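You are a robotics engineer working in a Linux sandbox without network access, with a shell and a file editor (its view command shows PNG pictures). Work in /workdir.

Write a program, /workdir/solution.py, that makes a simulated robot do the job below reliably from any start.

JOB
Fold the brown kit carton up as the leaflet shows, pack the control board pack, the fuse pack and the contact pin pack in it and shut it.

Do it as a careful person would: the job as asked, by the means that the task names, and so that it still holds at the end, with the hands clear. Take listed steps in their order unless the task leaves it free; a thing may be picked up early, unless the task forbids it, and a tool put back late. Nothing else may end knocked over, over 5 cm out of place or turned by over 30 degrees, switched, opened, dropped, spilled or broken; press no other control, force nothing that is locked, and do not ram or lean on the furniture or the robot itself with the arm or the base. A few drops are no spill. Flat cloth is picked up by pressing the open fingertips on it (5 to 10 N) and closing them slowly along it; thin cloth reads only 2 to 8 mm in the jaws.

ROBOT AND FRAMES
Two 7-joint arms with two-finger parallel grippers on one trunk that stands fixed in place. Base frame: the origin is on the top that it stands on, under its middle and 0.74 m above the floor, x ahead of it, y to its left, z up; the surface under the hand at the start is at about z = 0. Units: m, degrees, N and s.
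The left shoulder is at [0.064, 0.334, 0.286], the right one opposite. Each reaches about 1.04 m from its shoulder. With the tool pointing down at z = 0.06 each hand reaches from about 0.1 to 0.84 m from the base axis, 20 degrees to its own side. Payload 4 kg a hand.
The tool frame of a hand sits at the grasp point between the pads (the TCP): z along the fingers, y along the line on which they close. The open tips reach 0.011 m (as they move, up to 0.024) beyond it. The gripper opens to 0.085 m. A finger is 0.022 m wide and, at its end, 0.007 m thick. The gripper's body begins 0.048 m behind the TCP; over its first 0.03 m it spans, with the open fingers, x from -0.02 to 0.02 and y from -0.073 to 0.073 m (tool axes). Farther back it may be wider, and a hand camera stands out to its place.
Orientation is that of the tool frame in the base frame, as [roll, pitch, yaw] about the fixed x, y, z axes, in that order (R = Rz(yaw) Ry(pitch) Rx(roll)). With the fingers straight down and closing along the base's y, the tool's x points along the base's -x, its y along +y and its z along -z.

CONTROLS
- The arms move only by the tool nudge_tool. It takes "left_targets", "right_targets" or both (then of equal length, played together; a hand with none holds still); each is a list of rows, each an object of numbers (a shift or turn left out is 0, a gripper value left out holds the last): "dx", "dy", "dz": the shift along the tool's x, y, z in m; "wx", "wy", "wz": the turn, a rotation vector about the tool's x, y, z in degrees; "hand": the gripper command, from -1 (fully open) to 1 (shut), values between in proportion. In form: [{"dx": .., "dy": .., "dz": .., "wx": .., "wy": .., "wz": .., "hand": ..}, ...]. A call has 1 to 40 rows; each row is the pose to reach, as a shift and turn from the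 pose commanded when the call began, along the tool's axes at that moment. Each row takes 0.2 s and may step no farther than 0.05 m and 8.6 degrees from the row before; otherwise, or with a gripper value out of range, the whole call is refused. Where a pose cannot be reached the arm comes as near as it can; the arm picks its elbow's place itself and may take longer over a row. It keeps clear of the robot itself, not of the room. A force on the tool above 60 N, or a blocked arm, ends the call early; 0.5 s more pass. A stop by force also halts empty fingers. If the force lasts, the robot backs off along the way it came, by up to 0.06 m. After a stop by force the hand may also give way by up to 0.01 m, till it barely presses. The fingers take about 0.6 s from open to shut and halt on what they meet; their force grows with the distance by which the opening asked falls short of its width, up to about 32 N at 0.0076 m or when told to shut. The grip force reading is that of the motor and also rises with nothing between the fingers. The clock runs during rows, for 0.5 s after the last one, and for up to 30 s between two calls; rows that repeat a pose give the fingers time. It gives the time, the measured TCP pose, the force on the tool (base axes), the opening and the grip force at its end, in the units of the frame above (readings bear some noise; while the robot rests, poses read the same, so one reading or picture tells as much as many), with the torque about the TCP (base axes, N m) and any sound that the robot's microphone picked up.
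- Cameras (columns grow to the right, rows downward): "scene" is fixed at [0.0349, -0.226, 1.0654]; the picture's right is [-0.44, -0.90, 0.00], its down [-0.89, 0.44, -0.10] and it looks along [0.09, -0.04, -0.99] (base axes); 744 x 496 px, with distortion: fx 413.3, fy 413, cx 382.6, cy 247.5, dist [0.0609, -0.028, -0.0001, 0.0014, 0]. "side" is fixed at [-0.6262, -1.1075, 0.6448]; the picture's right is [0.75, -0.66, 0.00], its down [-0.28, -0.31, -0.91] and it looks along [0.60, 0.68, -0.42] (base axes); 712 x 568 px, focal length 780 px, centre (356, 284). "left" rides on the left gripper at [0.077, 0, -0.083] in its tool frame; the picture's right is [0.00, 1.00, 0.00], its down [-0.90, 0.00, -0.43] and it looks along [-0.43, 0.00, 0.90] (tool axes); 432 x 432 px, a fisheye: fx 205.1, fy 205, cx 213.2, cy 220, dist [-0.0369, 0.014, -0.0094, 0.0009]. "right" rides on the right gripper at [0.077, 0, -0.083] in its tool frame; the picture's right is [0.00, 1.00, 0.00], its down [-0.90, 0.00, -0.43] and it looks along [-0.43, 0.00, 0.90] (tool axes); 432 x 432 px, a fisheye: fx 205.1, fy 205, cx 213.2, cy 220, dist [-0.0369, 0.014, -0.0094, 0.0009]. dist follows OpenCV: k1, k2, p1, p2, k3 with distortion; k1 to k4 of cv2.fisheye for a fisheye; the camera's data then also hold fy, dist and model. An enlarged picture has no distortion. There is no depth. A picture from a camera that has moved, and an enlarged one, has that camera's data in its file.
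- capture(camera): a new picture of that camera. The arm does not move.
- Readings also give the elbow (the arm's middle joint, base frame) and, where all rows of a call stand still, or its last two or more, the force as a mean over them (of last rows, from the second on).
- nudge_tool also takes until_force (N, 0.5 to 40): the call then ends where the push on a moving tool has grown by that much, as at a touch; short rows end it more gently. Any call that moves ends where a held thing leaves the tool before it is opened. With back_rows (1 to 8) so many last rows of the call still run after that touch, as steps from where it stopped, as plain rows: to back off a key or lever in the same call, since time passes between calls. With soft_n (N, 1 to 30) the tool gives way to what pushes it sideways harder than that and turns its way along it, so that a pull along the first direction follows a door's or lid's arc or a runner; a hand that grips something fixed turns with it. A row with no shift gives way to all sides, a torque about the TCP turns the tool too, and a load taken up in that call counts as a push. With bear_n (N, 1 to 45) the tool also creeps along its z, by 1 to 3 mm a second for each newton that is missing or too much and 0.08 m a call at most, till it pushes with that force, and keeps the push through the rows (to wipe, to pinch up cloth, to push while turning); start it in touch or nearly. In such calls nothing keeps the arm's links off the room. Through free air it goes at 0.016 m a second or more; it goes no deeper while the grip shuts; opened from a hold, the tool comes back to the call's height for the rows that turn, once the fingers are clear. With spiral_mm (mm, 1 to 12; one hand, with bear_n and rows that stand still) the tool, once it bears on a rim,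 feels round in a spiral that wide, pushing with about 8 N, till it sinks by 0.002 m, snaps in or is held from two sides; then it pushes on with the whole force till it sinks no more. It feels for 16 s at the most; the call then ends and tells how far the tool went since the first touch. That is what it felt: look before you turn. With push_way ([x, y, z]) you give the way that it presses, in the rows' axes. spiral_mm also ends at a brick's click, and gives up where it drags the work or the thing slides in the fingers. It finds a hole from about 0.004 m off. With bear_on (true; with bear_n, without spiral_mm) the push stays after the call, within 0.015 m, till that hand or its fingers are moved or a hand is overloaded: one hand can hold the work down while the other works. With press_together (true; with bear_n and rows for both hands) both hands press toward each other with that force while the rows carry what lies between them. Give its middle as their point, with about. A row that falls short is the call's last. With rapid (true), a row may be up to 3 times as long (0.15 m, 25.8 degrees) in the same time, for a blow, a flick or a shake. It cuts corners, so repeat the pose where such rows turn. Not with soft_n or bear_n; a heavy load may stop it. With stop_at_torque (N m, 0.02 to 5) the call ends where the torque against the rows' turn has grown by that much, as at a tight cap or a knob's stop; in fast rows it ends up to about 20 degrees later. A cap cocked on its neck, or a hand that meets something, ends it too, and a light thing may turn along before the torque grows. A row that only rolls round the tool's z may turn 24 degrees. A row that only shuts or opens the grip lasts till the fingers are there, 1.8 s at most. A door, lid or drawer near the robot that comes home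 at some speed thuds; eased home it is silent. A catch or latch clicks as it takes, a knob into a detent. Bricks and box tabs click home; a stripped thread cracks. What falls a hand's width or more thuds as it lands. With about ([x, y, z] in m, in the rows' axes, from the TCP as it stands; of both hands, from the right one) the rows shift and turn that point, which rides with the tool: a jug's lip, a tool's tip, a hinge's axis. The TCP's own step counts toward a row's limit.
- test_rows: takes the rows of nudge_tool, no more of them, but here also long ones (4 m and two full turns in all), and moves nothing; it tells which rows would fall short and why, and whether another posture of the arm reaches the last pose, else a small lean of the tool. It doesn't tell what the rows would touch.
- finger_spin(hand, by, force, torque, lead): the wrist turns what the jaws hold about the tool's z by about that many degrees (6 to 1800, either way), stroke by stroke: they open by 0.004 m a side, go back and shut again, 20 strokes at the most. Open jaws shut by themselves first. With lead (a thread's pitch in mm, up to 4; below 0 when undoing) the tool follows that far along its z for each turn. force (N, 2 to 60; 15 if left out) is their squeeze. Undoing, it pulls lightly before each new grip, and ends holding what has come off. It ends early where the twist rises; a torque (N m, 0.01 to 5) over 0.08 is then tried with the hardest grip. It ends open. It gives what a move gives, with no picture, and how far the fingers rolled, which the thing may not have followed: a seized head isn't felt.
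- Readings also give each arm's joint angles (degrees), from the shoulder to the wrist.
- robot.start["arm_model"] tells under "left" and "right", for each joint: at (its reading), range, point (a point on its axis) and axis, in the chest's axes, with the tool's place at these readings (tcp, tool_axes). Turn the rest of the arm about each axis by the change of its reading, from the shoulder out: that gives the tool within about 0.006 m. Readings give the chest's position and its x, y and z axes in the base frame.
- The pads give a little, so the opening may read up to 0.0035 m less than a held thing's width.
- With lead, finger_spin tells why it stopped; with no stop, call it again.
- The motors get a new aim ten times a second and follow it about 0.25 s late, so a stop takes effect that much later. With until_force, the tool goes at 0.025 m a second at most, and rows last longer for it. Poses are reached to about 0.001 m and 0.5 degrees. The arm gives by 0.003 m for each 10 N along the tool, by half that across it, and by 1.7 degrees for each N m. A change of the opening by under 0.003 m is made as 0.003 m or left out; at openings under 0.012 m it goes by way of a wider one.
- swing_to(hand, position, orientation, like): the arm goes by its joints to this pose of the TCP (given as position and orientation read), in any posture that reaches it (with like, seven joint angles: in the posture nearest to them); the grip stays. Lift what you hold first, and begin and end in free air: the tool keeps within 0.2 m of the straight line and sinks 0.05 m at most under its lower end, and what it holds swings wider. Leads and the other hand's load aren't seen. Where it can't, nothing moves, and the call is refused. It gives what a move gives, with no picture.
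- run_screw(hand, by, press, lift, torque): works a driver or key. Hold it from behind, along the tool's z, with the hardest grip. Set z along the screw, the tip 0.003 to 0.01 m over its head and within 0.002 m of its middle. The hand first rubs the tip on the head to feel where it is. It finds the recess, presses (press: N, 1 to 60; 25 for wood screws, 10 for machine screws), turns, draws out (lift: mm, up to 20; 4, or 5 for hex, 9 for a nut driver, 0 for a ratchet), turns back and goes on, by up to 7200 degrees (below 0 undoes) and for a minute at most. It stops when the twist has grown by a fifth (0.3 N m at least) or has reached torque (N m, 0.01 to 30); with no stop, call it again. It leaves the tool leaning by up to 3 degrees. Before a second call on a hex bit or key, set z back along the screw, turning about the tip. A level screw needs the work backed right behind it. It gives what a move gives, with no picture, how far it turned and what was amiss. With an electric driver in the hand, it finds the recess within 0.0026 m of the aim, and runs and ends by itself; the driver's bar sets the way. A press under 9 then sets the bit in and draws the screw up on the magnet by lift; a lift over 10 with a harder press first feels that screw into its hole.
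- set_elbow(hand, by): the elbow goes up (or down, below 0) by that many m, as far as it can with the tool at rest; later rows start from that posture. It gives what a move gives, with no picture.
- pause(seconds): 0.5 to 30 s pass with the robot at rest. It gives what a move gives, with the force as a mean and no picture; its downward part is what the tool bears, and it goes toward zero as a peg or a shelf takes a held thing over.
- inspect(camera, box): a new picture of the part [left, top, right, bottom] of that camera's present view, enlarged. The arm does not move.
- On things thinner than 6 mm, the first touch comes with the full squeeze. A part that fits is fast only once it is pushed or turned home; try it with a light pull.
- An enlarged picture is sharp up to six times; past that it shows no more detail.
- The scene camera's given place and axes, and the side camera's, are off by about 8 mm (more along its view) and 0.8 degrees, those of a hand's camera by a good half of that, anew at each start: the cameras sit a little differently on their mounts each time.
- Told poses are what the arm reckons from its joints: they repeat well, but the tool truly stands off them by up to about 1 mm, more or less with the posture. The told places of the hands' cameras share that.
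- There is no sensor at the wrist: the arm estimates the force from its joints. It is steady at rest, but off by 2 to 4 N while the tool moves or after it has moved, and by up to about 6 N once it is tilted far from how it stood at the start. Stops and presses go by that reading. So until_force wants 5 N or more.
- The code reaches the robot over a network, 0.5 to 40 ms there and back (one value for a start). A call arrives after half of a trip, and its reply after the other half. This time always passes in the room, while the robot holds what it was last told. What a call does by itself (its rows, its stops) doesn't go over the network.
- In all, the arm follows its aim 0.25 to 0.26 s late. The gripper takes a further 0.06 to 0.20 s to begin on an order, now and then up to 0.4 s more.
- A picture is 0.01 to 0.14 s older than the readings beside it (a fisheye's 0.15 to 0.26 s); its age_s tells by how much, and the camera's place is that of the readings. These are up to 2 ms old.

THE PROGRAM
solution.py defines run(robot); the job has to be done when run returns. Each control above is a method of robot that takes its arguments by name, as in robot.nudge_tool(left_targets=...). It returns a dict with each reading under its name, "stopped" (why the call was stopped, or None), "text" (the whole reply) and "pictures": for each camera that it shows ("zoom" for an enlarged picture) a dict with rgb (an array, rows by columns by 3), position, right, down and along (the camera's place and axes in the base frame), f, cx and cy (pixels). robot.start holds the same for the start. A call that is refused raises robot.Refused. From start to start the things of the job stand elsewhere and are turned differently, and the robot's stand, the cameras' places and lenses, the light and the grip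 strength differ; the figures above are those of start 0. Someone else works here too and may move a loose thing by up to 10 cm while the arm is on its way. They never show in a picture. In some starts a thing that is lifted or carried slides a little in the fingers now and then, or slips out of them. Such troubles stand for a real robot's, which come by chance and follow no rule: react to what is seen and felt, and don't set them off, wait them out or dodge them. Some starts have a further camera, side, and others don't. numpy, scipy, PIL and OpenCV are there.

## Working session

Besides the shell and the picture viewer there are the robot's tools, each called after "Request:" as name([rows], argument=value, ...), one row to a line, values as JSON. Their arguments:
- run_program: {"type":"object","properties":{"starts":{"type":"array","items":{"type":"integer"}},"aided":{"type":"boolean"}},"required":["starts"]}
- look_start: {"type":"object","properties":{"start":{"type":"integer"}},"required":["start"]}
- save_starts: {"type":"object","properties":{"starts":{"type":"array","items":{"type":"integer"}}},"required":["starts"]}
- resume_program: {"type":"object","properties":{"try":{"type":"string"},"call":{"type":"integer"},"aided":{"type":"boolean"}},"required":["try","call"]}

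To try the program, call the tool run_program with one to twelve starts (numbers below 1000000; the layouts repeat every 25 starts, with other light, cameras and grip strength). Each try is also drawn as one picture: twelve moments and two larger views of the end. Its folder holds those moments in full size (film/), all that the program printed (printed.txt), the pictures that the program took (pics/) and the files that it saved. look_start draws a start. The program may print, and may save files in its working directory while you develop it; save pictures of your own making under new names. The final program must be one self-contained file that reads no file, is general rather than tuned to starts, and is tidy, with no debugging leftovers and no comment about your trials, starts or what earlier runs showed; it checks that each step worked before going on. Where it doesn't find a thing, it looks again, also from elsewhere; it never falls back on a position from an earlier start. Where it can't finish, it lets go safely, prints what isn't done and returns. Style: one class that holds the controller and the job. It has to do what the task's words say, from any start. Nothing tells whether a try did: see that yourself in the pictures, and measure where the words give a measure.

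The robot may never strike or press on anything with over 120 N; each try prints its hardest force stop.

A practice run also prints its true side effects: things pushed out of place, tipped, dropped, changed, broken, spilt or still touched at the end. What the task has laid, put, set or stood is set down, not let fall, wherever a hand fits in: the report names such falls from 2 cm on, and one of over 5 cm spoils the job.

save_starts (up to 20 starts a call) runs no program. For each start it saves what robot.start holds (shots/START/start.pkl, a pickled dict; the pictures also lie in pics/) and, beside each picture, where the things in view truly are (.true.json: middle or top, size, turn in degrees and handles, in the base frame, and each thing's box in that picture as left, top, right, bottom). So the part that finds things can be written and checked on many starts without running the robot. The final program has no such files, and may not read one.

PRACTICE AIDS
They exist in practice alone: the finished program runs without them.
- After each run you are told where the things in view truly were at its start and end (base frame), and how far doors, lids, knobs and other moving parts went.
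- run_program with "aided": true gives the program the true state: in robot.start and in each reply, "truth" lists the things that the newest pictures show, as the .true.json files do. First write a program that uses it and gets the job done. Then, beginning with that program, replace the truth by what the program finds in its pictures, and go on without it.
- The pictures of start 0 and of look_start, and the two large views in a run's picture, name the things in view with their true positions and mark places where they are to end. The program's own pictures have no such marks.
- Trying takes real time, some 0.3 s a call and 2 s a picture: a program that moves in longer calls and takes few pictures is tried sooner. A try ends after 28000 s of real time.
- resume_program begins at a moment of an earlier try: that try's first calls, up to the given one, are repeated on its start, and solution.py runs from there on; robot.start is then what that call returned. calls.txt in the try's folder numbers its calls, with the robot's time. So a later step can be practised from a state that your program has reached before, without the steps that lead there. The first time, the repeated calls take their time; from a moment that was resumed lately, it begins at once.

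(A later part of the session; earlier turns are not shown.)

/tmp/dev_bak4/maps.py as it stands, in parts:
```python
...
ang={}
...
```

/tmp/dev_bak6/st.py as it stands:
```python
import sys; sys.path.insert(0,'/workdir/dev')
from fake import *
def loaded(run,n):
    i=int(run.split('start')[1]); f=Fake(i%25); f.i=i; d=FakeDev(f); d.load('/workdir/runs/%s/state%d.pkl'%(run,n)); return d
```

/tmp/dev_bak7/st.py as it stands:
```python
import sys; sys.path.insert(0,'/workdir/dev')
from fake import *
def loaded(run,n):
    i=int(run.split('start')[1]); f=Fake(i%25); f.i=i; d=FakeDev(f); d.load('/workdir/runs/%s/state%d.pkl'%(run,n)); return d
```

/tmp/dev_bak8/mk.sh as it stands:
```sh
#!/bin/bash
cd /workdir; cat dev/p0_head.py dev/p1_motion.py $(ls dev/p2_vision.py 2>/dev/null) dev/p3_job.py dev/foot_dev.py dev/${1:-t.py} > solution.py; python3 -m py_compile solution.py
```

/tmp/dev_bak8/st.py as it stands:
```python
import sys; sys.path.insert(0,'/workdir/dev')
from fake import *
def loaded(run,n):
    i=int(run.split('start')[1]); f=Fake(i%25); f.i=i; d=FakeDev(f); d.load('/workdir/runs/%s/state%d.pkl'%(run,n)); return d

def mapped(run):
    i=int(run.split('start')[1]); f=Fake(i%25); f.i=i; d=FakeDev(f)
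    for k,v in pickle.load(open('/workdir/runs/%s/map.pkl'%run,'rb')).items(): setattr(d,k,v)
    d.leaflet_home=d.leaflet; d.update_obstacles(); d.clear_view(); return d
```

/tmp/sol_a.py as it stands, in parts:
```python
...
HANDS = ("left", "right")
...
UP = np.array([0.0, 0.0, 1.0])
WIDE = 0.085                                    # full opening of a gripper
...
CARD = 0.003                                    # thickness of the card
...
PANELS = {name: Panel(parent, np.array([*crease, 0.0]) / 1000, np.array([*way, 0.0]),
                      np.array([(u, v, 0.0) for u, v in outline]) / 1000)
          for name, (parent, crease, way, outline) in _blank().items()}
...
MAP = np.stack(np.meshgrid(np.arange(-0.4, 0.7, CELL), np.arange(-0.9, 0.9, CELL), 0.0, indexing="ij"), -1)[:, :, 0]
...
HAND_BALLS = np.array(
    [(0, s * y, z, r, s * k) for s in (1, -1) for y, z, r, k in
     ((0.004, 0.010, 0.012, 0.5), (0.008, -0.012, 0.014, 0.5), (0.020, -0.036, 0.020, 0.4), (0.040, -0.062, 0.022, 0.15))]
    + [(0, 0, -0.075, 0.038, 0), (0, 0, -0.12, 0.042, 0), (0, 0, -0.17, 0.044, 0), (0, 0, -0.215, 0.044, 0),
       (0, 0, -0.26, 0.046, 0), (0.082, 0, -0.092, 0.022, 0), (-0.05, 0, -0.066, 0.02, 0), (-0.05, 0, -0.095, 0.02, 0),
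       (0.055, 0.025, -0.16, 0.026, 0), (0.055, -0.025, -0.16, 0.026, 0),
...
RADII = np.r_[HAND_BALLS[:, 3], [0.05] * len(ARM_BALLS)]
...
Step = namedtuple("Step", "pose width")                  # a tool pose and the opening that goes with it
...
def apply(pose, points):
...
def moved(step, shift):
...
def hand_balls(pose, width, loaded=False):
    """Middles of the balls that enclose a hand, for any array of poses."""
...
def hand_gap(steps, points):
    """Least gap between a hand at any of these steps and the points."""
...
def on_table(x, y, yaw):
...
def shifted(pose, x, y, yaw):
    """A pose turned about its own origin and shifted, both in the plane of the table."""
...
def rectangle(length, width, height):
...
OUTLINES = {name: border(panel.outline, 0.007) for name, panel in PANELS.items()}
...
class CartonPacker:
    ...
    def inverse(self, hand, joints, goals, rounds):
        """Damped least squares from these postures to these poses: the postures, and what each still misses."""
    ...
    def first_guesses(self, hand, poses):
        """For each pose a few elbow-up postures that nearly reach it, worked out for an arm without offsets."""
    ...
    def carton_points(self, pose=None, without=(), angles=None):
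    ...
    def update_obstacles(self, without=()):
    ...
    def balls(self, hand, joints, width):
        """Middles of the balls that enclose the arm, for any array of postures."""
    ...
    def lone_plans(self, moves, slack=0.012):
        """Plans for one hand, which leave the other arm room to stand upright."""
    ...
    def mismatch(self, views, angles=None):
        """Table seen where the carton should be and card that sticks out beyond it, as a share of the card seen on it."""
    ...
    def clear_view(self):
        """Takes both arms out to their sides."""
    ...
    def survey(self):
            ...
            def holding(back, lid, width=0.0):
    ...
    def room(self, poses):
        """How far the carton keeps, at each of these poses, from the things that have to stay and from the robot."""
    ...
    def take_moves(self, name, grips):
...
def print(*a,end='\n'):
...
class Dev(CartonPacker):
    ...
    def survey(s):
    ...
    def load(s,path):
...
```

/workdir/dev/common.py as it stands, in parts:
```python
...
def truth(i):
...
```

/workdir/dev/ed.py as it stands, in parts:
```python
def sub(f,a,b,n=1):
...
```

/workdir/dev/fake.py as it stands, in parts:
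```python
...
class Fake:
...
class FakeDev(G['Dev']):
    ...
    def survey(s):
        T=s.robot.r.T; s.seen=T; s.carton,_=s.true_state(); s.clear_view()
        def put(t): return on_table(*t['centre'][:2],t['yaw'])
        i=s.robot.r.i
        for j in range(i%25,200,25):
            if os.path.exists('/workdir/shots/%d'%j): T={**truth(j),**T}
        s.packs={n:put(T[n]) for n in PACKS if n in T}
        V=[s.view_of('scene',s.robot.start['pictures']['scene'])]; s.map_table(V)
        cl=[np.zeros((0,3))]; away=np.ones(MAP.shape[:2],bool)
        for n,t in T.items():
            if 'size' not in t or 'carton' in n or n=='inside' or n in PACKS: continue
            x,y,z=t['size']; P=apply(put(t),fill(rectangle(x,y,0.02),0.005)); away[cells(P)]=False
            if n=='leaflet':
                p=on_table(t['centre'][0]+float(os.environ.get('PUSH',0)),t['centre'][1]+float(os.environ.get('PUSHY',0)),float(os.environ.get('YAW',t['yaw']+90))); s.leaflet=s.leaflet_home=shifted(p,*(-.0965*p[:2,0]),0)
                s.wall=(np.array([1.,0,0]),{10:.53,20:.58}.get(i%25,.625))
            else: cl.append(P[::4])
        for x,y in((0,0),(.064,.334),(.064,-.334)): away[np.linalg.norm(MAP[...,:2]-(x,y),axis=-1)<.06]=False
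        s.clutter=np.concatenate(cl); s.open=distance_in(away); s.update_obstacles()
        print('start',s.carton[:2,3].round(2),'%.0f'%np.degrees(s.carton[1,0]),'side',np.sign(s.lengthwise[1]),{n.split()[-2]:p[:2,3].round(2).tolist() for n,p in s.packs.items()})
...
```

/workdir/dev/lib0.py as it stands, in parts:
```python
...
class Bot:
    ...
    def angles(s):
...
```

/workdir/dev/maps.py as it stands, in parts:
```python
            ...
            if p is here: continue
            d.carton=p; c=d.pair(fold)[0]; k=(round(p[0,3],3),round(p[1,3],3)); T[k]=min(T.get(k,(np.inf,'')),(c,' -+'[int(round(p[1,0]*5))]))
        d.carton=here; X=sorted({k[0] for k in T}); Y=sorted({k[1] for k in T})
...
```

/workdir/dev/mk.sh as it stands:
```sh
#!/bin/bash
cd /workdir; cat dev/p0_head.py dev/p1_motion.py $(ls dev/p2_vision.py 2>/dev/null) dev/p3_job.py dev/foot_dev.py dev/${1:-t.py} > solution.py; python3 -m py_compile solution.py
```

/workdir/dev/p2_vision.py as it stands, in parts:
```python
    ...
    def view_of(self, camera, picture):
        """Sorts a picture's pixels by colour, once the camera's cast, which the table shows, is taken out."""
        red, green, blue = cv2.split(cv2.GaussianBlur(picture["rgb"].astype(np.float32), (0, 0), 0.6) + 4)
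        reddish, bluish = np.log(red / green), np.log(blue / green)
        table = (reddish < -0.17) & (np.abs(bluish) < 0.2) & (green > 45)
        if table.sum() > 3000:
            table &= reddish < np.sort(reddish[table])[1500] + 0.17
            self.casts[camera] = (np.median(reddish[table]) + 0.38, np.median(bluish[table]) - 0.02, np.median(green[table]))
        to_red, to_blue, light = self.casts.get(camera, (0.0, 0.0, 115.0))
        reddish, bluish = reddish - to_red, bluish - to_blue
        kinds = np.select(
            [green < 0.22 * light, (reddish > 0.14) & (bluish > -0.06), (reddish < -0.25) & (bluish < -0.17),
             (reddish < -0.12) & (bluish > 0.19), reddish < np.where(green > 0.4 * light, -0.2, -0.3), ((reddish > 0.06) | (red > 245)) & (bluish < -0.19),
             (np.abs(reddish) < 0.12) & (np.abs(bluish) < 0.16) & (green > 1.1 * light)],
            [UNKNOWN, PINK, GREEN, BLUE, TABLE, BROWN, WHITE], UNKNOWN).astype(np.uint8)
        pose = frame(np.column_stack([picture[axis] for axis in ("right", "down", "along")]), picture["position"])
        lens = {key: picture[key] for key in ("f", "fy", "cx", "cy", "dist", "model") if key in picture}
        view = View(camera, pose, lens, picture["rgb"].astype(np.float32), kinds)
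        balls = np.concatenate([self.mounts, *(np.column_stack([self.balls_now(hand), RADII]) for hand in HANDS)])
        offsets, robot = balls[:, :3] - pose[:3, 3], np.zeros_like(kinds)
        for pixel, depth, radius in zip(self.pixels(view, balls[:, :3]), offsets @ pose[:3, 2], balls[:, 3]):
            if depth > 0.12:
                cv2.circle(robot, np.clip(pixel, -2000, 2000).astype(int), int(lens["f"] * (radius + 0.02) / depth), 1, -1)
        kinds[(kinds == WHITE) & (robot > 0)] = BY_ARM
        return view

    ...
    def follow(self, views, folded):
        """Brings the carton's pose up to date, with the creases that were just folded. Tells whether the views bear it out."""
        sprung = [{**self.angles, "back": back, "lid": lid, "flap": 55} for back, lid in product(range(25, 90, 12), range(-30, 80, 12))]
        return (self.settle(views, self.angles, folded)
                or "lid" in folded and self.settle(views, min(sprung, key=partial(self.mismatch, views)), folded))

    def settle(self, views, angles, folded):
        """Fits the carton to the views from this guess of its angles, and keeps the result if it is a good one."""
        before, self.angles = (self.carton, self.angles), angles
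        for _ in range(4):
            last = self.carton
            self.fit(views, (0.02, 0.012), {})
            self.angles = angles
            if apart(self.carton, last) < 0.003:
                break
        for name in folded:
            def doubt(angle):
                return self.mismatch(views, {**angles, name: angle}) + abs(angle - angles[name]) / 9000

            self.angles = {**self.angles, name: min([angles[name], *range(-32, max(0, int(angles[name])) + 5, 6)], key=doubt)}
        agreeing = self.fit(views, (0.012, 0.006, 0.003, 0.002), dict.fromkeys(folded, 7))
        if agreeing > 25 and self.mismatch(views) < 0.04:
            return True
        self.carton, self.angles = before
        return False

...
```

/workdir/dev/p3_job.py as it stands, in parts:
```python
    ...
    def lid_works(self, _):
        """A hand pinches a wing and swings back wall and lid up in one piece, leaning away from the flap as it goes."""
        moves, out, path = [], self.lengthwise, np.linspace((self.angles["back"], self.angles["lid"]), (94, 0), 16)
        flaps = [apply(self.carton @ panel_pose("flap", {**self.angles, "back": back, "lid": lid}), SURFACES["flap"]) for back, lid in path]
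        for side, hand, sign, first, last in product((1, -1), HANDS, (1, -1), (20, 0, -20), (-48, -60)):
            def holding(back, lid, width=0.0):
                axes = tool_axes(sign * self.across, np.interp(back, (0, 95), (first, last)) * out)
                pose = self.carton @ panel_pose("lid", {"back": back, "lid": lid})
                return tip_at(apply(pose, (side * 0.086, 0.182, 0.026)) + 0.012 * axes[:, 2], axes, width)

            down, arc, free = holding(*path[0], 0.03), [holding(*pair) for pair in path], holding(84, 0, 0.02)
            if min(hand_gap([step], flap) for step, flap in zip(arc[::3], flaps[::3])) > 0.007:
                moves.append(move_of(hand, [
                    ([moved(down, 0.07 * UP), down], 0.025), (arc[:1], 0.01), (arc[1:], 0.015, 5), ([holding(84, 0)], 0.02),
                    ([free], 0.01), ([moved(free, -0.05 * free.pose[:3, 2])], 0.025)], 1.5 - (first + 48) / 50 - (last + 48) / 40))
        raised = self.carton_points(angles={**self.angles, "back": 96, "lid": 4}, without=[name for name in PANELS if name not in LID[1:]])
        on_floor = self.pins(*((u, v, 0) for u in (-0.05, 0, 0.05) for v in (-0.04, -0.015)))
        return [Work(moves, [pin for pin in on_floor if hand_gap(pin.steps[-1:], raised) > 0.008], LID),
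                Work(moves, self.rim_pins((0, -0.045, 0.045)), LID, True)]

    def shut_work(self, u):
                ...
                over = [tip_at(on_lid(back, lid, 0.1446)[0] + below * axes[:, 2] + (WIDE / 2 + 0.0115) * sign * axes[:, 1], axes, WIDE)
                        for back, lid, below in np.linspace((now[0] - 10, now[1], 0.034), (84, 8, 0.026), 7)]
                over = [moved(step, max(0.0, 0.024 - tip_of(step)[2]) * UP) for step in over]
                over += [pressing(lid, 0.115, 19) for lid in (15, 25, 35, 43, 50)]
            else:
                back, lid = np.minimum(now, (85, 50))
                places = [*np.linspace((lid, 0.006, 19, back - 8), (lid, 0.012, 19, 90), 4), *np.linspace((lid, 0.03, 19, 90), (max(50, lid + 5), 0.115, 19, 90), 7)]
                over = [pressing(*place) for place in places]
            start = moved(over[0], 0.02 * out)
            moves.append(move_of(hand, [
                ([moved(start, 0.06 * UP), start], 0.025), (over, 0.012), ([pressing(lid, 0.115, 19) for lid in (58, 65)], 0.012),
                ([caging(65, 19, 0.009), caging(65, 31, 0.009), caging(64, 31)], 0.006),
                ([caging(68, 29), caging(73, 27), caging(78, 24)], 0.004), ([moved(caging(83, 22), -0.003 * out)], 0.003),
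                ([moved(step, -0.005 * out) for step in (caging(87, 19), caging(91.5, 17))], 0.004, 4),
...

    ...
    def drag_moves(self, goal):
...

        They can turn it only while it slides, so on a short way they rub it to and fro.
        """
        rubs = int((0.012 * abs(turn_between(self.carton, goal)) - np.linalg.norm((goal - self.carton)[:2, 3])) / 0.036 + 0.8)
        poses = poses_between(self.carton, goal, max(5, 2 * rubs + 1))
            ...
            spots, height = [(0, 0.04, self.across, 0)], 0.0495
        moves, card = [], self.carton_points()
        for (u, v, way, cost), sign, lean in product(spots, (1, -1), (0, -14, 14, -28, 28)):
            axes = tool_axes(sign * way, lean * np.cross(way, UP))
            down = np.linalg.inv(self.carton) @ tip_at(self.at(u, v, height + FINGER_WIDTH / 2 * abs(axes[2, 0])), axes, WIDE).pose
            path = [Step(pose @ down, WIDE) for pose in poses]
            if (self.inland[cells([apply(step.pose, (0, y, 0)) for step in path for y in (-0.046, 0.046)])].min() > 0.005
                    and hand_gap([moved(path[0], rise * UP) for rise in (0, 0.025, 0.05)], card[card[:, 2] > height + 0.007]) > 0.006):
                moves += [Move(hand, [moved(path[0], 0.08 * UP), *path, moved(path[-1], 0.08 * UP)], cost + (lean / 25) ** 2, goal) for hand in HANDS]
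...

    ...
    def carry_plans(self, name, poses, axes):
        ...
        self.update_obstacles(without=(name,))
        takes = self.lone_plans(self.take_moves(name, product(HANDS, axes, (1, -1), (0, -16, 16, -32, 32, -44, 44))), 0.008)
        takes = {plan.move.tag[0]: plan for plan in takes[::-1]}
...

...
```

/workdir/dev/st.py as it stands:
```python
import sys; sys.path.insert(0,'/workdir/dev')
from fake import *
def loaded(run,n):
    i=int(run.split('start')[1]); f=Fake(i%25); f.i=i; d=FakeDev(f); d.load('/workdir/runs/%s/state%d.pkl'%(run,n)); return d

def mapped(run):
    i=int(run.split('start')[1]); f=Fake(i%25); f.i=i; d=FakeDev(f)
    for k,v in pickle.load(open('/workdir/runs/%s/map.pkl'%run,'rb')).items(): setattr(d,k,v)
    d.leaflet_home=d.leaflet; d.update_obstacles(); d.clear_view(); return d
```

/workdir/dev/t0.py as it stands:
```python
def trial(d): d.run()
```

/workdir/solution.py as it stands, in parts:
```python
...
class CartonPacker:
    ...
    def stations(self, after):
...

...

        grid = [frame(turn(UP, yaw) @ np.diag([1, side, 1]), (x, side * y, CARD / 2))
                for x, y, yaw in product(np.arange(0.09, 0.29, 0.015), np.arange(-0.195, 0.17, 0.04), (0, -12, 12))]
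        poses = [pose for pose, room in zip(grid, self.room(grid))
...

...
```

View /workdir/dev/s1.png

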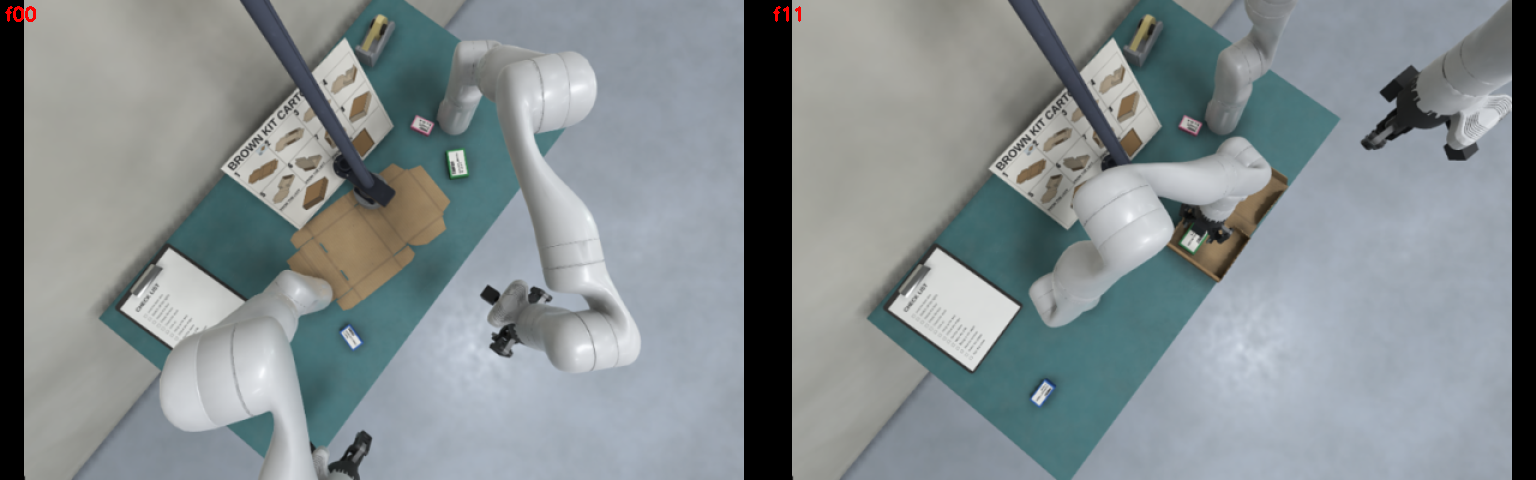

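```bash
cd /workdir/dev; export OMP_NUM_THREADS=1 OPENBLAS_NUM_THREADS=1; cat > /tmp/a4.py <<'E'
import sys; sys.path.insert(0,'/workdir/dev')
from st import *
d=loaded('078_start42',558); d.clear_view(); name='fuse pack'; d.update_obstacles(without=(name,))
print([ (np.round(t['centre'],3),t['yaw']) for n,t in truth(17).items() if 'leaflet' in n])
for g in product(['right'],(0,1),(1,-1),(0,-16,16,-32,32,-44,44)):
    m=d.take_moves(name,[g])[0]; P=np.array([s.pose for s in m.steps]); B=hand_balls(P,m.steps[0].width)
    fx=d.fixed.query(B)[0]-HAND_BALLS[:,3]; mo=(np.linalg.norm(B[:,:,None]-d.mounts[:,:3],axis=-1)-d.mounts[:,3]).min(-1)-HAND_BALLS[:,3]
    if min(fx.min(),mo.min())>-0.015: print(g,P[0,:3,2].round(2),'fixed %.3f@%d mounts %.3f@%d'%(fx.min(),fx.min(0).argmin(),mo.min(),mo.min(0).argmin()))
true=d.packs[name]
for yaw in(-30,-20,-10,10,20,30):
    d.packs[name]=shifted(true,0,0,yaw); L=d.lone_plans(d.take_moves(name,product(HANDS,(0,1),(1,-1),(0,-16,16,-32,32,-44,44))),0.008)
    print(yaw,[(p.move.tag[0],round(float(p.cost),1)) for p in L][:4])
E
python3 /tmp/a4.py
```

```text
[]
('right', 0, 1, 32) [-0.09  0.52 -0.85] fixed 0.026@6 mounts -0.008@13
('right', 0, 1, 44) [-0.12  0.68 -0.72] fixed 0.024@6 mounts 0.007@0
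('right', 0, -1, -16) [-0.05  0.27 -0.96] fixed 0.030@2 mounts -0.011@14
('right', 0, -1, -32) [-0.09  0.52 -0.85] fixed 0.026@2 mounts 0.002@14
('right', 0, -1, -44) [-0.12  0.68 -0.72] fixed 0.024@2 mounts 0.007@4
('right', 1, 1, -16) [ 0.27  0.05 -0.96] fixed 0.007@13 mounts -0.014@14
('right', 1, -1, 32) [ 0.52  0.09 -0.85] fixed 0.002@12 mounts -0.008@13
-30 []
-20 []
-10 []
10 []
20 []
30 []
```

```bash
cd /workdir/dev; export OMP_NUM_THREADS=1 OPENBLAS_NUM_THREADS=1; cat > /tmp/a4.py <<'E'
import sys; sys.path.insert(0,'/workdir/dev')
from st import *
d=loaded('078_start42',558); d.clear_view(); name='fuse pack'; d.update_obstacles(without=(name,)); true=d.packs[name]
for yaw in (0,10,20):
  d.packs[name]=shifted(true,0,0,yaw)
  for g in (('right',0,1,44),('right',0,-1,-44),('right',0,-1,-32),('right',0,-1,-38)):
    m=d.take_moves(name,[g])[0]; P=np.array([s.pose for s in m.steps]); Q=d.first_guesses('right',P[:1])[0]; o=[]
    for q in Q:
        T=[]
        for p in P: q,miss=d.inverse('right',q[None],p[None],6); q=q[0]; T.append(q)
        B=d.balls('right',np.array(T),m.steps[0].width); mo=(np.linalg.norm(B[:,:,None]-d.mounts[:,:3],axis=-1)-d.mounts[:,3])-RADII[:,None]; mo[:,len(HAND_BALLS)]=1
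        i=np.unravel_index(mo.argmin(),mo.shape); room=np.degrees(np.minimum(T-d.arms['right']['low'],d.arms['right']['high']-T))
        o.append('%.0f@%d,%d,%d r%.0f j%d'%(1000*mo.min(),*i,room.min(),room.min(0).argmin()))
    print(yaw,g,o)
print(np.degrees(d.arms['right']['high']))
E
python3 /tmp/a4.py
```

```text
0 ('right', 0, 1, 44) ['-63@2,26,16 r20 j3', '-11@2,25,18 r21 j3', '2@2,29,11 r22 j3', '2@2,29,11 r22 j3', '2@2,29,11 r23 j3']
0 ('right', 0, -1, -44) ['-63@2,26,16 r20 j3', '-11@2,25,18 r21 j3', '2@2,29,11 r0 j6', '2@2,29,11 r20 j6', '2@2,29,11 r23 j3']
0 ('right', 0, -1, -32) ['-39@2,25,19 r31 j3', '-1@2,26,17 r31 j3', '2@0,14,31 r29 j6', '1@2,26,17 r31 j3', '2@0,14,31 r33 j3']
0 ('right', 0, -1, -38) ['-53@2,25,18 r25 j3', '-24@2,25,18 r26 j3', '6@2,4,26 r12 j6', '6@2,4,26 r27 j3', '6@2,4,26 r28 j3']
10 ('right', 0, 1, 44) ['-60@2,24,19 r22 j3', '-1@2,0,26 r23 j3', '-1@2,0,26 r23 j3', '-1@2,0,26 r24 j3', '-1@2,0,26 r24 j3']
10 ('right', 0, -1, -44) ['-60@2,24,19 r22 j3', '-1@2,4,26 r23 j3', '-1@2,4,26 r9 j6', '-1@2,4,26 r1 j6', '-1@2,4,26 r24 j3']
10 ('right', 0, -1, -32) ['-27@2,24,20 r32 j3', '-3@2,4,26 r33 j3', '-3@2,4,26 r34 j3', '-3@2,4,26 r5 j6', '-3@2,4,26 r34 j3']
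10 ('right', 0, -1, -38) ['-42@2,24,20 r27 j3', '-2@2,4,26 r27 j3', '-2@2,4,26 r27 j6', '-2@2,4,26 r0 j6', '-2@2,4,26 r29 j3']
20 ('right', 0, 1, 44) ['-25@2,24,19 r26 j3', '-8@2,0,26 r26 j3', '-8@2,0,26 r27 j3', '-8@2,0,26 r27 j3', '-8@2,0,26 r28 j3']
20 ('right', 0, -1, -44) ['-25@2,24,19 r26 j3', '-8@2,4,26 r23 j6', '-8@2,4,26 r13 j6', '-8@2,4,26 r3 j6', '-8@2,4,26 r28 j3']
20 ('right', 0, -1, -32) ['-14@2,24,20 r34 j3', '-10@2,4,26 r35 j3', '-10@2,4,26 r36 j3', '-10@2,4,26 r36 j3', '-10@2,4,26 r3 j6']
20 ('right', 0, -1, -38) ['-23@2,24,19 r30 j3', '-9@2,4,26 r31 j3', '-9@2,4,26 r31 j3', '-9@2,4,26 r31 j3', '-9@2,4,26 r16 j6']
[175. 126. 175. 145. 175. 117. 175.]
```

```bash
cd /workdir/dev; cut -c1-80 /tmp/m10 | grep -v "^ *0\.[0-9]* *\(\. *\)*$"
```

```text
start [ 0.03 -0.14] 3 side -1.0 {'board': [0.18, -0.57], 'fuse': [-0.01, -0.6], 
leaflet [ 0.301 -0.13 ]
far side        -0.165-0.125-0.085-0.045 30s
          0.090   3.1+  2.7+  3.9+  5.4 
          0.105   4.5+  4.0+  4.8+  7.3 
          0.120   6.5   4.8+  5.5+      
          0.135     .  11.1  10.5       
near side       -0.125 1s
          0.090   4.2-
far front ear   -0.125-0.085 2s
          0.135         4.2+
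far back ear    -0.165-0.125-0.085 0.195 4s
          0.165     .   6.0+  4.6+      
near front ear  -0.165-0.125-0.085 1s
near back ear   -0.165-0.125-0.085 2s
          0.135           .   3.4+
          0.150           .   3.7+
          0.165           .   4.0+
inner           -0.165-0.125-0.085 11s
          0.120   4.6+            
          0.135   4.1+  2.7+  3.4+
          0.150   3.6+  2.8+  3.3 
          0.165   2.7   2.6   3.2 
inner           -0.165-0.125-0.085 4s
          0.135     .     .   7.2+
          0.150   7.6   7.2   5.9 
          0.165   5.5   4.8   5.7 
front           -0.165-0.125-0.085-0.045 11s
          0.135   9.3+        4.8+      
          0.150   5.7   5.0+  5.1+  7.8+
          0.165   4.5   4.1   4.0     . 
rim             -0.165-0.125-0.085-0.045 10s
          0.135     .         6.4+      
          0.150   5.9     .   6.0+  4.7 
          0.165   5.1   4.1   3.7   3.8 
          0.180                     4.1+
flap            -0.165-0.125 0.155 12s
          0.090  12.6-    .   2.5-
          0.105  10.7-    .       
          0.120  10.3-            
near wing       -0.165 1s
far wing        -0.165 1s
back             0s
lid             -0.005 1s
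          0.180   5.8 
```

```bash
cd /workdir/dev; export OMP_NUM_THREADS=1 OPENBLAS_NUM_THREADS=1; cat > /tmp/a5.py <<'E'
import sys; sys.path.insert(0,'/workdir/dev')
from st import *
ims=[]
for i in (10,20,8):
    T={}
    for j in range(i,200,25):
        if os.path.exists('/workdir/shots/%d'%j): T={**truth(j),**T}
    im=np.full((450,800,3),255,np.uint8); P=lambda p:np.round(np.stack([400-np.asarray(p)[...,1]*500,330-np.asarray(p)[...,0]*500],-1)).astype(np.int32)
    f=Fake(i); f.i=i; d=FakeDev(f); d.survey()
    im[tuple(P(MAP[(d.inland>0)&(abs(MAP[...,1])<.79)&(MAP[...,0]>-.23)&(MAP[...,0]<.65)]).T[::-1])]=(150,150,0)
    for n,t in T.items():
        if 'size' in t and 'carton' not in n and n!='inside':
            cv2.polylines(im,[P(apply(on_table(*t['centre'][:2],t['yaw']),rectangle(*t['size'])))],True,(0,0,255),2); cv2.putText(im,n[:8],tuple(P(t['centre']).tolist()),0,.4,(0,0,0))
            print(i,n,np.round(t['centre'],3),t['size'],round(t['yaw']))
    for n,o in OUTLINES.items(): cv2.polylines(im,[P(apply(d.carton,o))],True,(0,80,160),1)
    for x,y in((0,0),(.064,.334),(.064,-.334)): cv2.circle(im,tuple(P((x,y)).tolist()),25,(0,0,0),2)
    ims.append(im)
cv2.imwrite('/workdir/dev/s1.png',np.hstack(ims))
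for D in sorted(glob.glob('/workdir/runs/07[3-8]_start*')):
    if os.path.exists(D+'/map.pkl'):
        w=pickle.load(open(D+'/map.pkl','rb'))['wall']
        if w[0][0]>0: print(D[-11:],int(D.split('start')[1])%25,w[0].round(3),round(w[1],3))
E
python3 /tmp/a5.py | grep -v "pack\|^start"; grep -h leaflet ../runs/07[78]_start*/log.txt | grep aim | cut -c1-170
```

```text
10 leaflet [ 0.33  -0.131  0.133] [0.42, 0.193, 0.265] -93
10 tape dispenser [ 0.43  -0.73   0.036] [0.15, 0.058, 0.072] -80
10 clipboard [0.36  0.23  0.009] [0.228, 0.32, 0.018] -87
20 leaflet [ 0.349 -0.143  0.133] [0.42, 0.193, 0.265] -83
20 tape dispenser [ 0.48  -0.68   0.036] [0.15, 0.058, 0.072] -80
20 clipboard [0.41  0.28  0.009] [0.228, 0.32, 0.018] -87
8 leaflet [ 0.386 -0.165  0.133] [0.42, 0.193, 0.265] -77
8 tape dispenser [ 0.53  -0.73   0.036] [0.15, 0.058, 0.072] -80
8 clipboard [0.46  0.23  0.009] [0.228, 0.32, 0.018] -87
076_start25 0 [1. 0. 0.] 0.625
076_start33 8 [1. 0. 0.] 0.625
076_start44 19 [1.    0.007 0.   ] 0.624
076_start45 20 [1. 0. 0.] 0.505
076_start47 22 [1.    0.007 0.   ] 0.623
077_start27 2 [1. 0. 0.] 0.625
077_start33 8 [1. 0. 0.] 0.695
077_start36 11 [1. 0. 0.] 0.625
077_start44 19 [1. 0. 0.] 0.625
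077_start45 20 [1. 0. 0.] 0.58
077_start47 22 [1. 0. 0.] 0.625
078_start29 4 [1.    0.007 0.   ] 0.631
078_start31 6 [1. 0. 0.] 0.63
078_start33 8 [1. 0. 0.] 0.625
078_start38 13 [1. 0. 0.] 0.63
078_start50 0 [1. 0. 0.] 0.63
#61 t120 c20 leaflet from [ 0.334 -0.33 ] -3.9 aim [ 0.41  -0.337] 0.0 seen [ 0.394 -0.336] -0.4 true [ 0.395 -0.334] 0.0 tilt 0
#820 t1269 c95 leaflet from [ 0.394 -0.336] -0.4 aim [ 0.334 -0.33 ] -3.9 seen [ 0.331 -0.327] -3.2 true [ 0.33  -0.329] -2.0 tilt 0
#65 t132 c20 leaflet from [ 0.292 -0.249] -4.1 aim [ 0.41  -0.256] 0.0 seen [ 0.396 -0.256] 0.6 true [ 0.396 -0.255] 0.0 tilt 0
#854 t1346 c124 leaflet from [ 0.396 -0.256] 0.6 aim [ 0.292 -0.249] -4.1 seen [ 0.292 -0.25 ] -2.5 true [ 0.293 -0.25 ] -3.0 tilt 0
#64 t129 c21 leaflet from [ 0.301 -0.183] -11.5 aim [ 0.41  -0.202] 0.0 seen [ 0.394 -0.199] -0.1 true [ 0.394 -0.198] 0.0 tilt 0
#889 t1380 c127 leaflet from [ 0.394 -0.199] -0.1 aim [ 0.301 -0.183] -11.5 seen [ 0.29  -0.182] -11.7 true [ 0.292 -0.182] -12.0 tilt 0
#71 t136 c21 leaflet from [ 0.255 -0.155] 7.1 aim [ 0.365 -0.143] 0.0 seen [ 0.35  -0.145] 0.4 true [ 0.351 -0.145] 0.0 tilt 0
#68 t130 c19 leaflet from [ 0.304 -0.174] 15.3 aim [ 0.41  -0.149] 0.0 seen [ 0.374 -0.154] 3.4 true [ 0.375 -0.153] 3.0 tilt 0
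#80 t146 c19 leaflet from [ 0.374 -0.154] 3.4 aim [ 0.41  -0.149] 0.0 seen [ 0.395 -0.146] 0.2 true [ 0.394 -0.146] 0.0 tilt 0
#795 t1260 c104 leaflet from [ 0.395 -0.146] 0.2 aim [ 0.304 -0.174] 15.3 seen [ 0.313 -0.168] 13.4 true [ 0.313 -0.169] 13.0 tilt 0
#64 t127 c15 leaflet from [ 0.293 -0.187] 13.0 aim [ 0.41  -0.165] 0.0 seen [ 0.395 -0.164] -0.1 true [ 0.394 -0.163] 0.0 tilt 0
#887 t1433 c120 leaflet from [ 0.395 -0.164] -0.1 aim [ 0.293 -0.187] 13.0 seen [ 0.3   -0.184] 13.3 true [ 0.286 -0.186] 14.0 tilt 0
```

View /workdir/dev/s1.png

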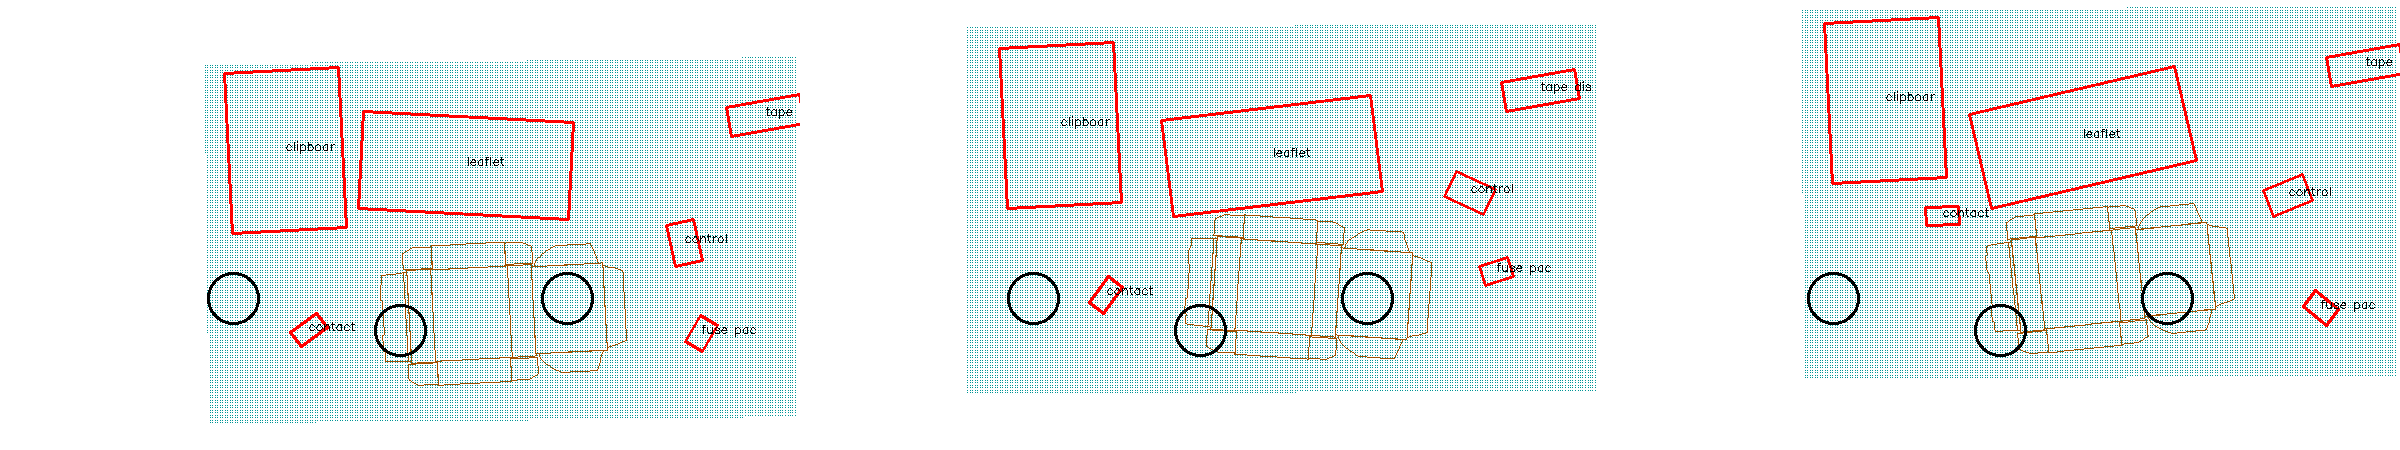

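```bash
cd /workdir/dev; cp -r /workdir/dev /tmp/dev_bak9; cat ed.py; export OMP_NUM_THREADS=1 OPENBLAS_NUM_THREADS=1; python3 - <<'E'
from ed import *
sub(V,"((reddish > 0.06) | (red > 245)) & (bluish < -0.19),","\n             ((reddish > 0.06) | (red > 245)) & (bluish < -0.19) & (bluish > -1.1),")
sub(V,"np.where(green > 0.4 * light, -0.2, -0.3), \n","np.where(green > 0.4 * light, -0.2, -0.3),\n")
sub(V,"""        if agreeing > 25 and self.mismatch(views) < 0.04:
            return True""","""        but_one = [self.mismatch(views[:k] + views[k + 1:]) for k in range(len(views)) if len(views) > 2]
        if agreeing > 25 and (self.mismatch(views) < 0.04 or min(but_one, default=1) < 0.008):
            return True""")
sub(V,"product(range(25, 90, 12), range(-30, 80, 12))","product(range(1, 90, 12), range(-30, 80, 12))")
sub(J,"(0, -16, 16, -32, 32, -44, 44)","(0, -16, 16, -26, 26, -33, 33, -38, 38, -44, 44)")
sub(J,"(94, 0), 16)","(92, 5), 16)")
sub(J,"holding(84, 0, 0.02)","holding(84, 4, 0.02)")
sub(J,"[holding(84, 0)]","[holding(84, 4)]")
sub(J,'"back": 96, "lid": 4}','"back": 94, "lid": 7}')
sub(J,"start = moved(over[0], 0.02 * out)","start = moved(over[0], 0.034 * out)")
sub(J,"""            path = [Step(pose @ down, WIDE) for pose in poses]
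""","""            path = [Step(pose @ down, WIDE) for pose in poses]
            slipped = [moved(path[0], share * (goal - self.carton)[:3, 3]) for share in (0.1, 0.2)]
""")
sub(J,"hand_gap([moved(path[0], rise * UP) for rise in (0, 0.025, 0.05)], card[card[:, 2] > height + 0.007]) > 0.006):",
"hand_gap([moved(path[0], rise * UP) for rise in (0, 0.025, 0.05)], raised) > 0.006 and hand_gap(slipped, ears) > 0):")
sub(J,"""        moves, card = [], self.carton_points()
""","""        moves, card = [], self.carton_points()
        raised = card[card[:, 2] > height + 0.007]
        ears = self.carton_points(without=[name for name in PANELS if "ear" not in name.split() or self.angles[name] < 45 or height > CARD])
""")
sub(J,"""        They can turn it only while it slides, so on a short way they rub it to and fro.
""","""        They can turn it only while it slides, so on a short way they rub it to and fro.
        They slip on it, and must not run into a folded ear by that.
""")
E
./mk.sh t0.py; (PUSH=0.085 PUSHY=-0.29 YAW=0 timeout 560 python3 fake.py '[10]' > /tmp/f10 2>&1 &  PUSH=0.115 PUSHY=-0.23 YAW=0 timeout 560 python3 fake.py '[20]' > /tmp/f20 2>&1; wait); cut -c1-220 /tmp/f10 /tmp/f20
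```

```text
def sub(f,a,b,n=1):
    s=open(f).read(); assert s.count(a)>=1,(f,a); open(f,'w').write(s.replace(a,b) if n==0 else s.replace(a,b,n))
def between(f,a,b,new):
    s=open(f).read(); i=s.index(a); j=s.index(b,i) if b else len(s); open(f,'w').write(s[:i]+new+s[j:])
H,M,V,J,D=['/workdir/dev/'+f for f in('p0_head.py','p1_motion.py','p2_vision.py','p3_job.py','foot_dev.py')]
----- 10
start [ 0.03 -0.14] 3 side -1.0 {'board': [0.18, -0.57], 'fuse': [-0.01, -0.6], 'pin': [0.0, 0.18]}
#2 t3 c2 station far side [ 0.18  -0.085] 0 
#32 t50 c9 station near side [ 0.09  -0.125] 12 
Stopped, since there is no place where both hands reach the carton. Not done: folding the far front ear, folding the far back ear, folding the near front ear, folding the near back ear, folding the inner, folding the fro
 fs:2.8 ns:2.6
#61 t94 c11 END
----- 20
start [ 0.09 -0.15] -4 side -1.0 {'board': [0.28, -0.54], 'fuse': [0.12, -0.59], 'pin': [0.07, 0.19]}
#2 t2 c2 station far side [ 0.225 -0.045] 0 
#32 t51 c14 station near side [ 0.255 -0.085] -12 
#162 t259 c26 station flap [0.225 0.075] 0 
#182 t284 c27 aside pin [ 0.26 -0.69]
#242 t369 c34 station far wing [0.165 0.075] 0 
#270 t414 c41 station back [ 0.27  -0.005] 0 
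#324 t480 c46 packed board [-35. -13.]
#335 t493 c49 low route 0.32 None [ 0.11 -0.59] [ 0.3  -0.05]
#343 t504 c49 packed fuse [33. 45.]
#351 t513 c52 low route 0.32 None [ 0.26 -0.69] [0.31 0.02]
#359 t524 c52 packed pin [ 37. -20.]
 fs:1.6 ns:2.7 ffe:1.1 fbe:4.6 nfe:2.0 nbe:1.3 i:1.2 i:3.1 f:0.3 r:0.4 f:2.7 nw:1.0 fw:3.6 b:3.5 l:2.9
#385 t568 c53 END
```

```bash
cd /workdir/dev; export OMP_NUM_THREADS=1 OPENBLAS_NUM_THREADS=1; export PUSH=0.09 PUSHY=-0.29 YAW=0; (timeout 560 python3 maps.py 10 '[1,2,3,4,5,6,7]' > /tmp/m10a 2>&1 & timeout 560 python3 maps.py 10 '[8,9,10,11,12,13,14]' > /tmp/m10b 2>&1; wait); cat /tmp/m10a /tmp/m10b | cut -c1-80 | grep -v "^ *0\.[0-9]* *\(\. *\)*$"
```

```text
start [ 0.03 -0.14] 3 side -1.0 {'board': [0.18, -0.57], 'fuse': [-0.01, -0.6], 
near side       -0.165-0.125-0.085 7s
          0.090         4.2-      
          0.180     .   6.0+  6.2+
          0.195         6.1+  5.7+
          0.210         5.6+  5.6+
far front ear   -0.165-0.125-0.085 17s
          0.135               1.2+
          0.150   2.7+  1.8+  1.2+
          0.165   2.7+  2.0+  1.2+
          0.180   2.4+  1.9+  1.3+
          0.195         1.8+  1.6+
          0.210         1.8+  1.6+
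far back ear    -0.165-0.125-0.085 0.195 8s
          0.150     .   4.5+  4.2+      
          0.165   5.4+  5.1+  2.8+      
          0.180     .   2.9+  3.1+      
          0.210         7.9+  6.3+      
near front ear  -0.165-0.125-0.085 8s
          0.180   6.7+    .     . 
          0.195         6.2+    . 
          0.210         4.2+  4.2+
          0.225   3.6+  3.5+  2.9+
near back ear   -0.165-0.125-0.085 6s
          0.135           .   3.5+
          0.150           .   3.7+
          0.165           .   3.9+
          0.180           .   3.7+
          0.195           .   3.3+
          0.210           .   2.9+
          0.225     .     .   2.8+
inner           -0.165-0.125-0.085 18s
          0.120   4.6+            
          0.135   4.1+  2.8+  3.5+
          0.150   3.6+  2.8+  3.3 
          0.165   2.8   2.7   3.2 
          0.180   2.6   2.5   3.8 
          0.195   2.6+  2.4+    . 
          0.210   2.6+  2.3+    . 
          0.225   2.6+  2.0+    . 
inner           -0.165-0.125-0.085 8s
          0.135     .     .   7.3+
          0.150   7.7   7.3   5.8 
          0.165   5.6   4.8   5.7 
          0.180   4.0   4.0   5.2 
          0.195   5.0+  4.3+    . 
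          0.210   3.8+  3.7+    . 
          0.225   3.3+  3.3+  5.6+
start [ 0.03 -0.14] 3 side -1.0 {'board': [0.18, -0.57], 'fuse': [-0.01, -0.6], 
front           -0.165-0.125-0.085-0.045 21s
          0.135   9.3+        4.9+      
          0.150   5.8   5.1+  5.2+  7.7+
          0.165   4.6   4.1   4.0     . 
          0.180   3.6   3.5   4.3     . 
          0.195   4.5+  4.2+  7.7+      
          0.210   3.7+  3.6+  6.2+      
          0.225   3.3+  3.3+  7.0+      
rim             -0.165-0.125-0.085-0.045 19s
          0.135   5.8-        6.4+      
          0.150   6.0     .   6.0+  4.7 
          0.165   5.1   4.1   3.7   3.8 
          0.180   3.5   3.3   3.4   3.4 
          0.195   5.3+  4.2+  3.8+  3.5+
          0.210   3.6+  3.5+  3.4+  3.2+
          0.225   3.2+  3.2+  3.1+  3.0+
flap            -0.165-0.125 0.155 14s
          0.090  12.5-    .   2.6-
          0.105  10.7-    .       
          0.120  10.3-  6.5-      
          0.135   8.9-  5.9-      
near wing       -0.165 0s
far wing        -0.165 0s
back            -0.165-0.125-0.085-0.045-0.005 8s
          0.270                           3.0+
lid             -0.165-0.125-0.085-0.045-0.005 6s
          0.180               6.6-  7.2-  4.6 
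          0.195                           4.5 
          0.210                     4.8   5.2 
          0.225   2.7   3.4   3.6   4.0+  4.2 
          0.240                     3.9+  4.0+
          0.255                     3.3+  3.9+
          0.270                           3.5+
```

```bash
cd /workdir/dev; export OMP_NUM_THREADS=1 OPENBLAS_NUM_THREADS=1; sed 's/np.arange(0.09, 0.29, 0.015), np.arange(-0.195, 0.17, 0.04), (0, -12, 12)/np.arange(0.15, 0.31, 0.02), np.arange(-0.055, 0.07, 0.02), (0, -12, 12, 24, 36, 48, -24)/' ../solution.py > /tmp/sol_w.py; sed "s/' -+'\[int(round(p\[1,0\]\*5))\]/' abcdZY'[int(round(np.degrees(np.arcsin(p[1,0]))\/12))]/" maps.py > /tmp/maps2.py; export SOL=/tmp/sol_w.py PUSH=0.09 YAW=0; (PUSHY=-0.29 timeout 560 python3 /tmp/maps2.py 10 '[10,11,12,13]' > /tmp/m10a 2>&1 & PUSHY=0 timeout 560 python3 /tmp/maps2.py 10 '[10,11,12,13]' > /tmp/m10b 2>&1; wait); cat /tmp/m10a /tmp/m10b | cut -c1-80 | grep -v "^ *0\.[0-9]* *\(\. *\)*$"
```

```text
start [ 0.03 -0.14] 3 side -1.0 {'board': [0.18, -0.57], 'fuse': [-0.01, -0.6], 
flap            -0.005 0.015 3s
          0.190         2.9 
          0.230         3.5Y
          0.250  10.7Z      
near wing       -0.005 0.015 1s
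          0.190         2.9Z
          0.210         2.1Y
          0.230         2.3Y
          0.250   2.0Z      
far wing        -0.005 0.015 2s
          0.190         5.1Z
          0.210         5.3Z
back            -0.065-0.045-0.025-0.005 0.015 18s
          0.250                     2.9Z    . 
          0.270                     3.0Y      
          0.290               2.8Z            
start [ 0.03 -0.14] 3 side -1.0 {'board': [0.18, -0.57], 'fuse': [-0.01, -0.6], 
flap             0.015 1s
          0.190   2.9 
near wing        0.015 1s
          0.190   2.9Z
          0.210   2.1Y
far wing         0.015 1s
          0.190   5.1Z
back            -0.065-0.045-0.025-0.005 0.015 8s
```

```bash
cd /workdir/dev; export OMP_NUM_THREADS=1 OPENBLAS_NUM_THREADS=1; cat > /workdir/dev/mp.py <<'E'
import sys; sys.path.insert(0,'/workdir/dev')
from st import *
ims=[]
for run in sys.argv[1:]:
    i=int(run.split('start')[1])%25; T={}
    for j in range(i,200,25):
        if os.path.exists('/workdir/shots/%d'%j): T={**truth(j),**T}
    im=np.full((480,860,3),255,np.uint8); P=lambda p:np.round(np.stack([420-np.asarray(p)[...,1]*500,330-np.asarray(p)[...,0]*500],-1)).astype(np.int32)
    d=mapped(run)
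    im[tuple(P(MAP[(d.inland>0)&(abs(MAP[...,1])<.82)&(MAP[...,0]>-.28)&(MAP[...,0]<.65)]).T[::-1])]=(150,150,0)
    for p in P(d.clutter): cv2.circle(im,tuple(p.tolist()),2,(0,0,0),-1)
    for n,t in T.items():
        if 'size' in t and 'carton' not in n and n!='inside': cv2.polylines(im,[P(apply(on_table(*t['centre'][:2],t['yaw']),rectangle(*t['size'])))],True,(0,0,255),1)
    for n,o in OUTLINES.items(): cv2.polylines(im,[P(apply(d.carton,o))],True,(0,80,160),1)
    ims.append(im)
cv2.imwrite('/workdir/dev/s1.png',np.hstack(ims))
E
python3 mp.py 077_start45 078_start33
```

```text
(no output)
```

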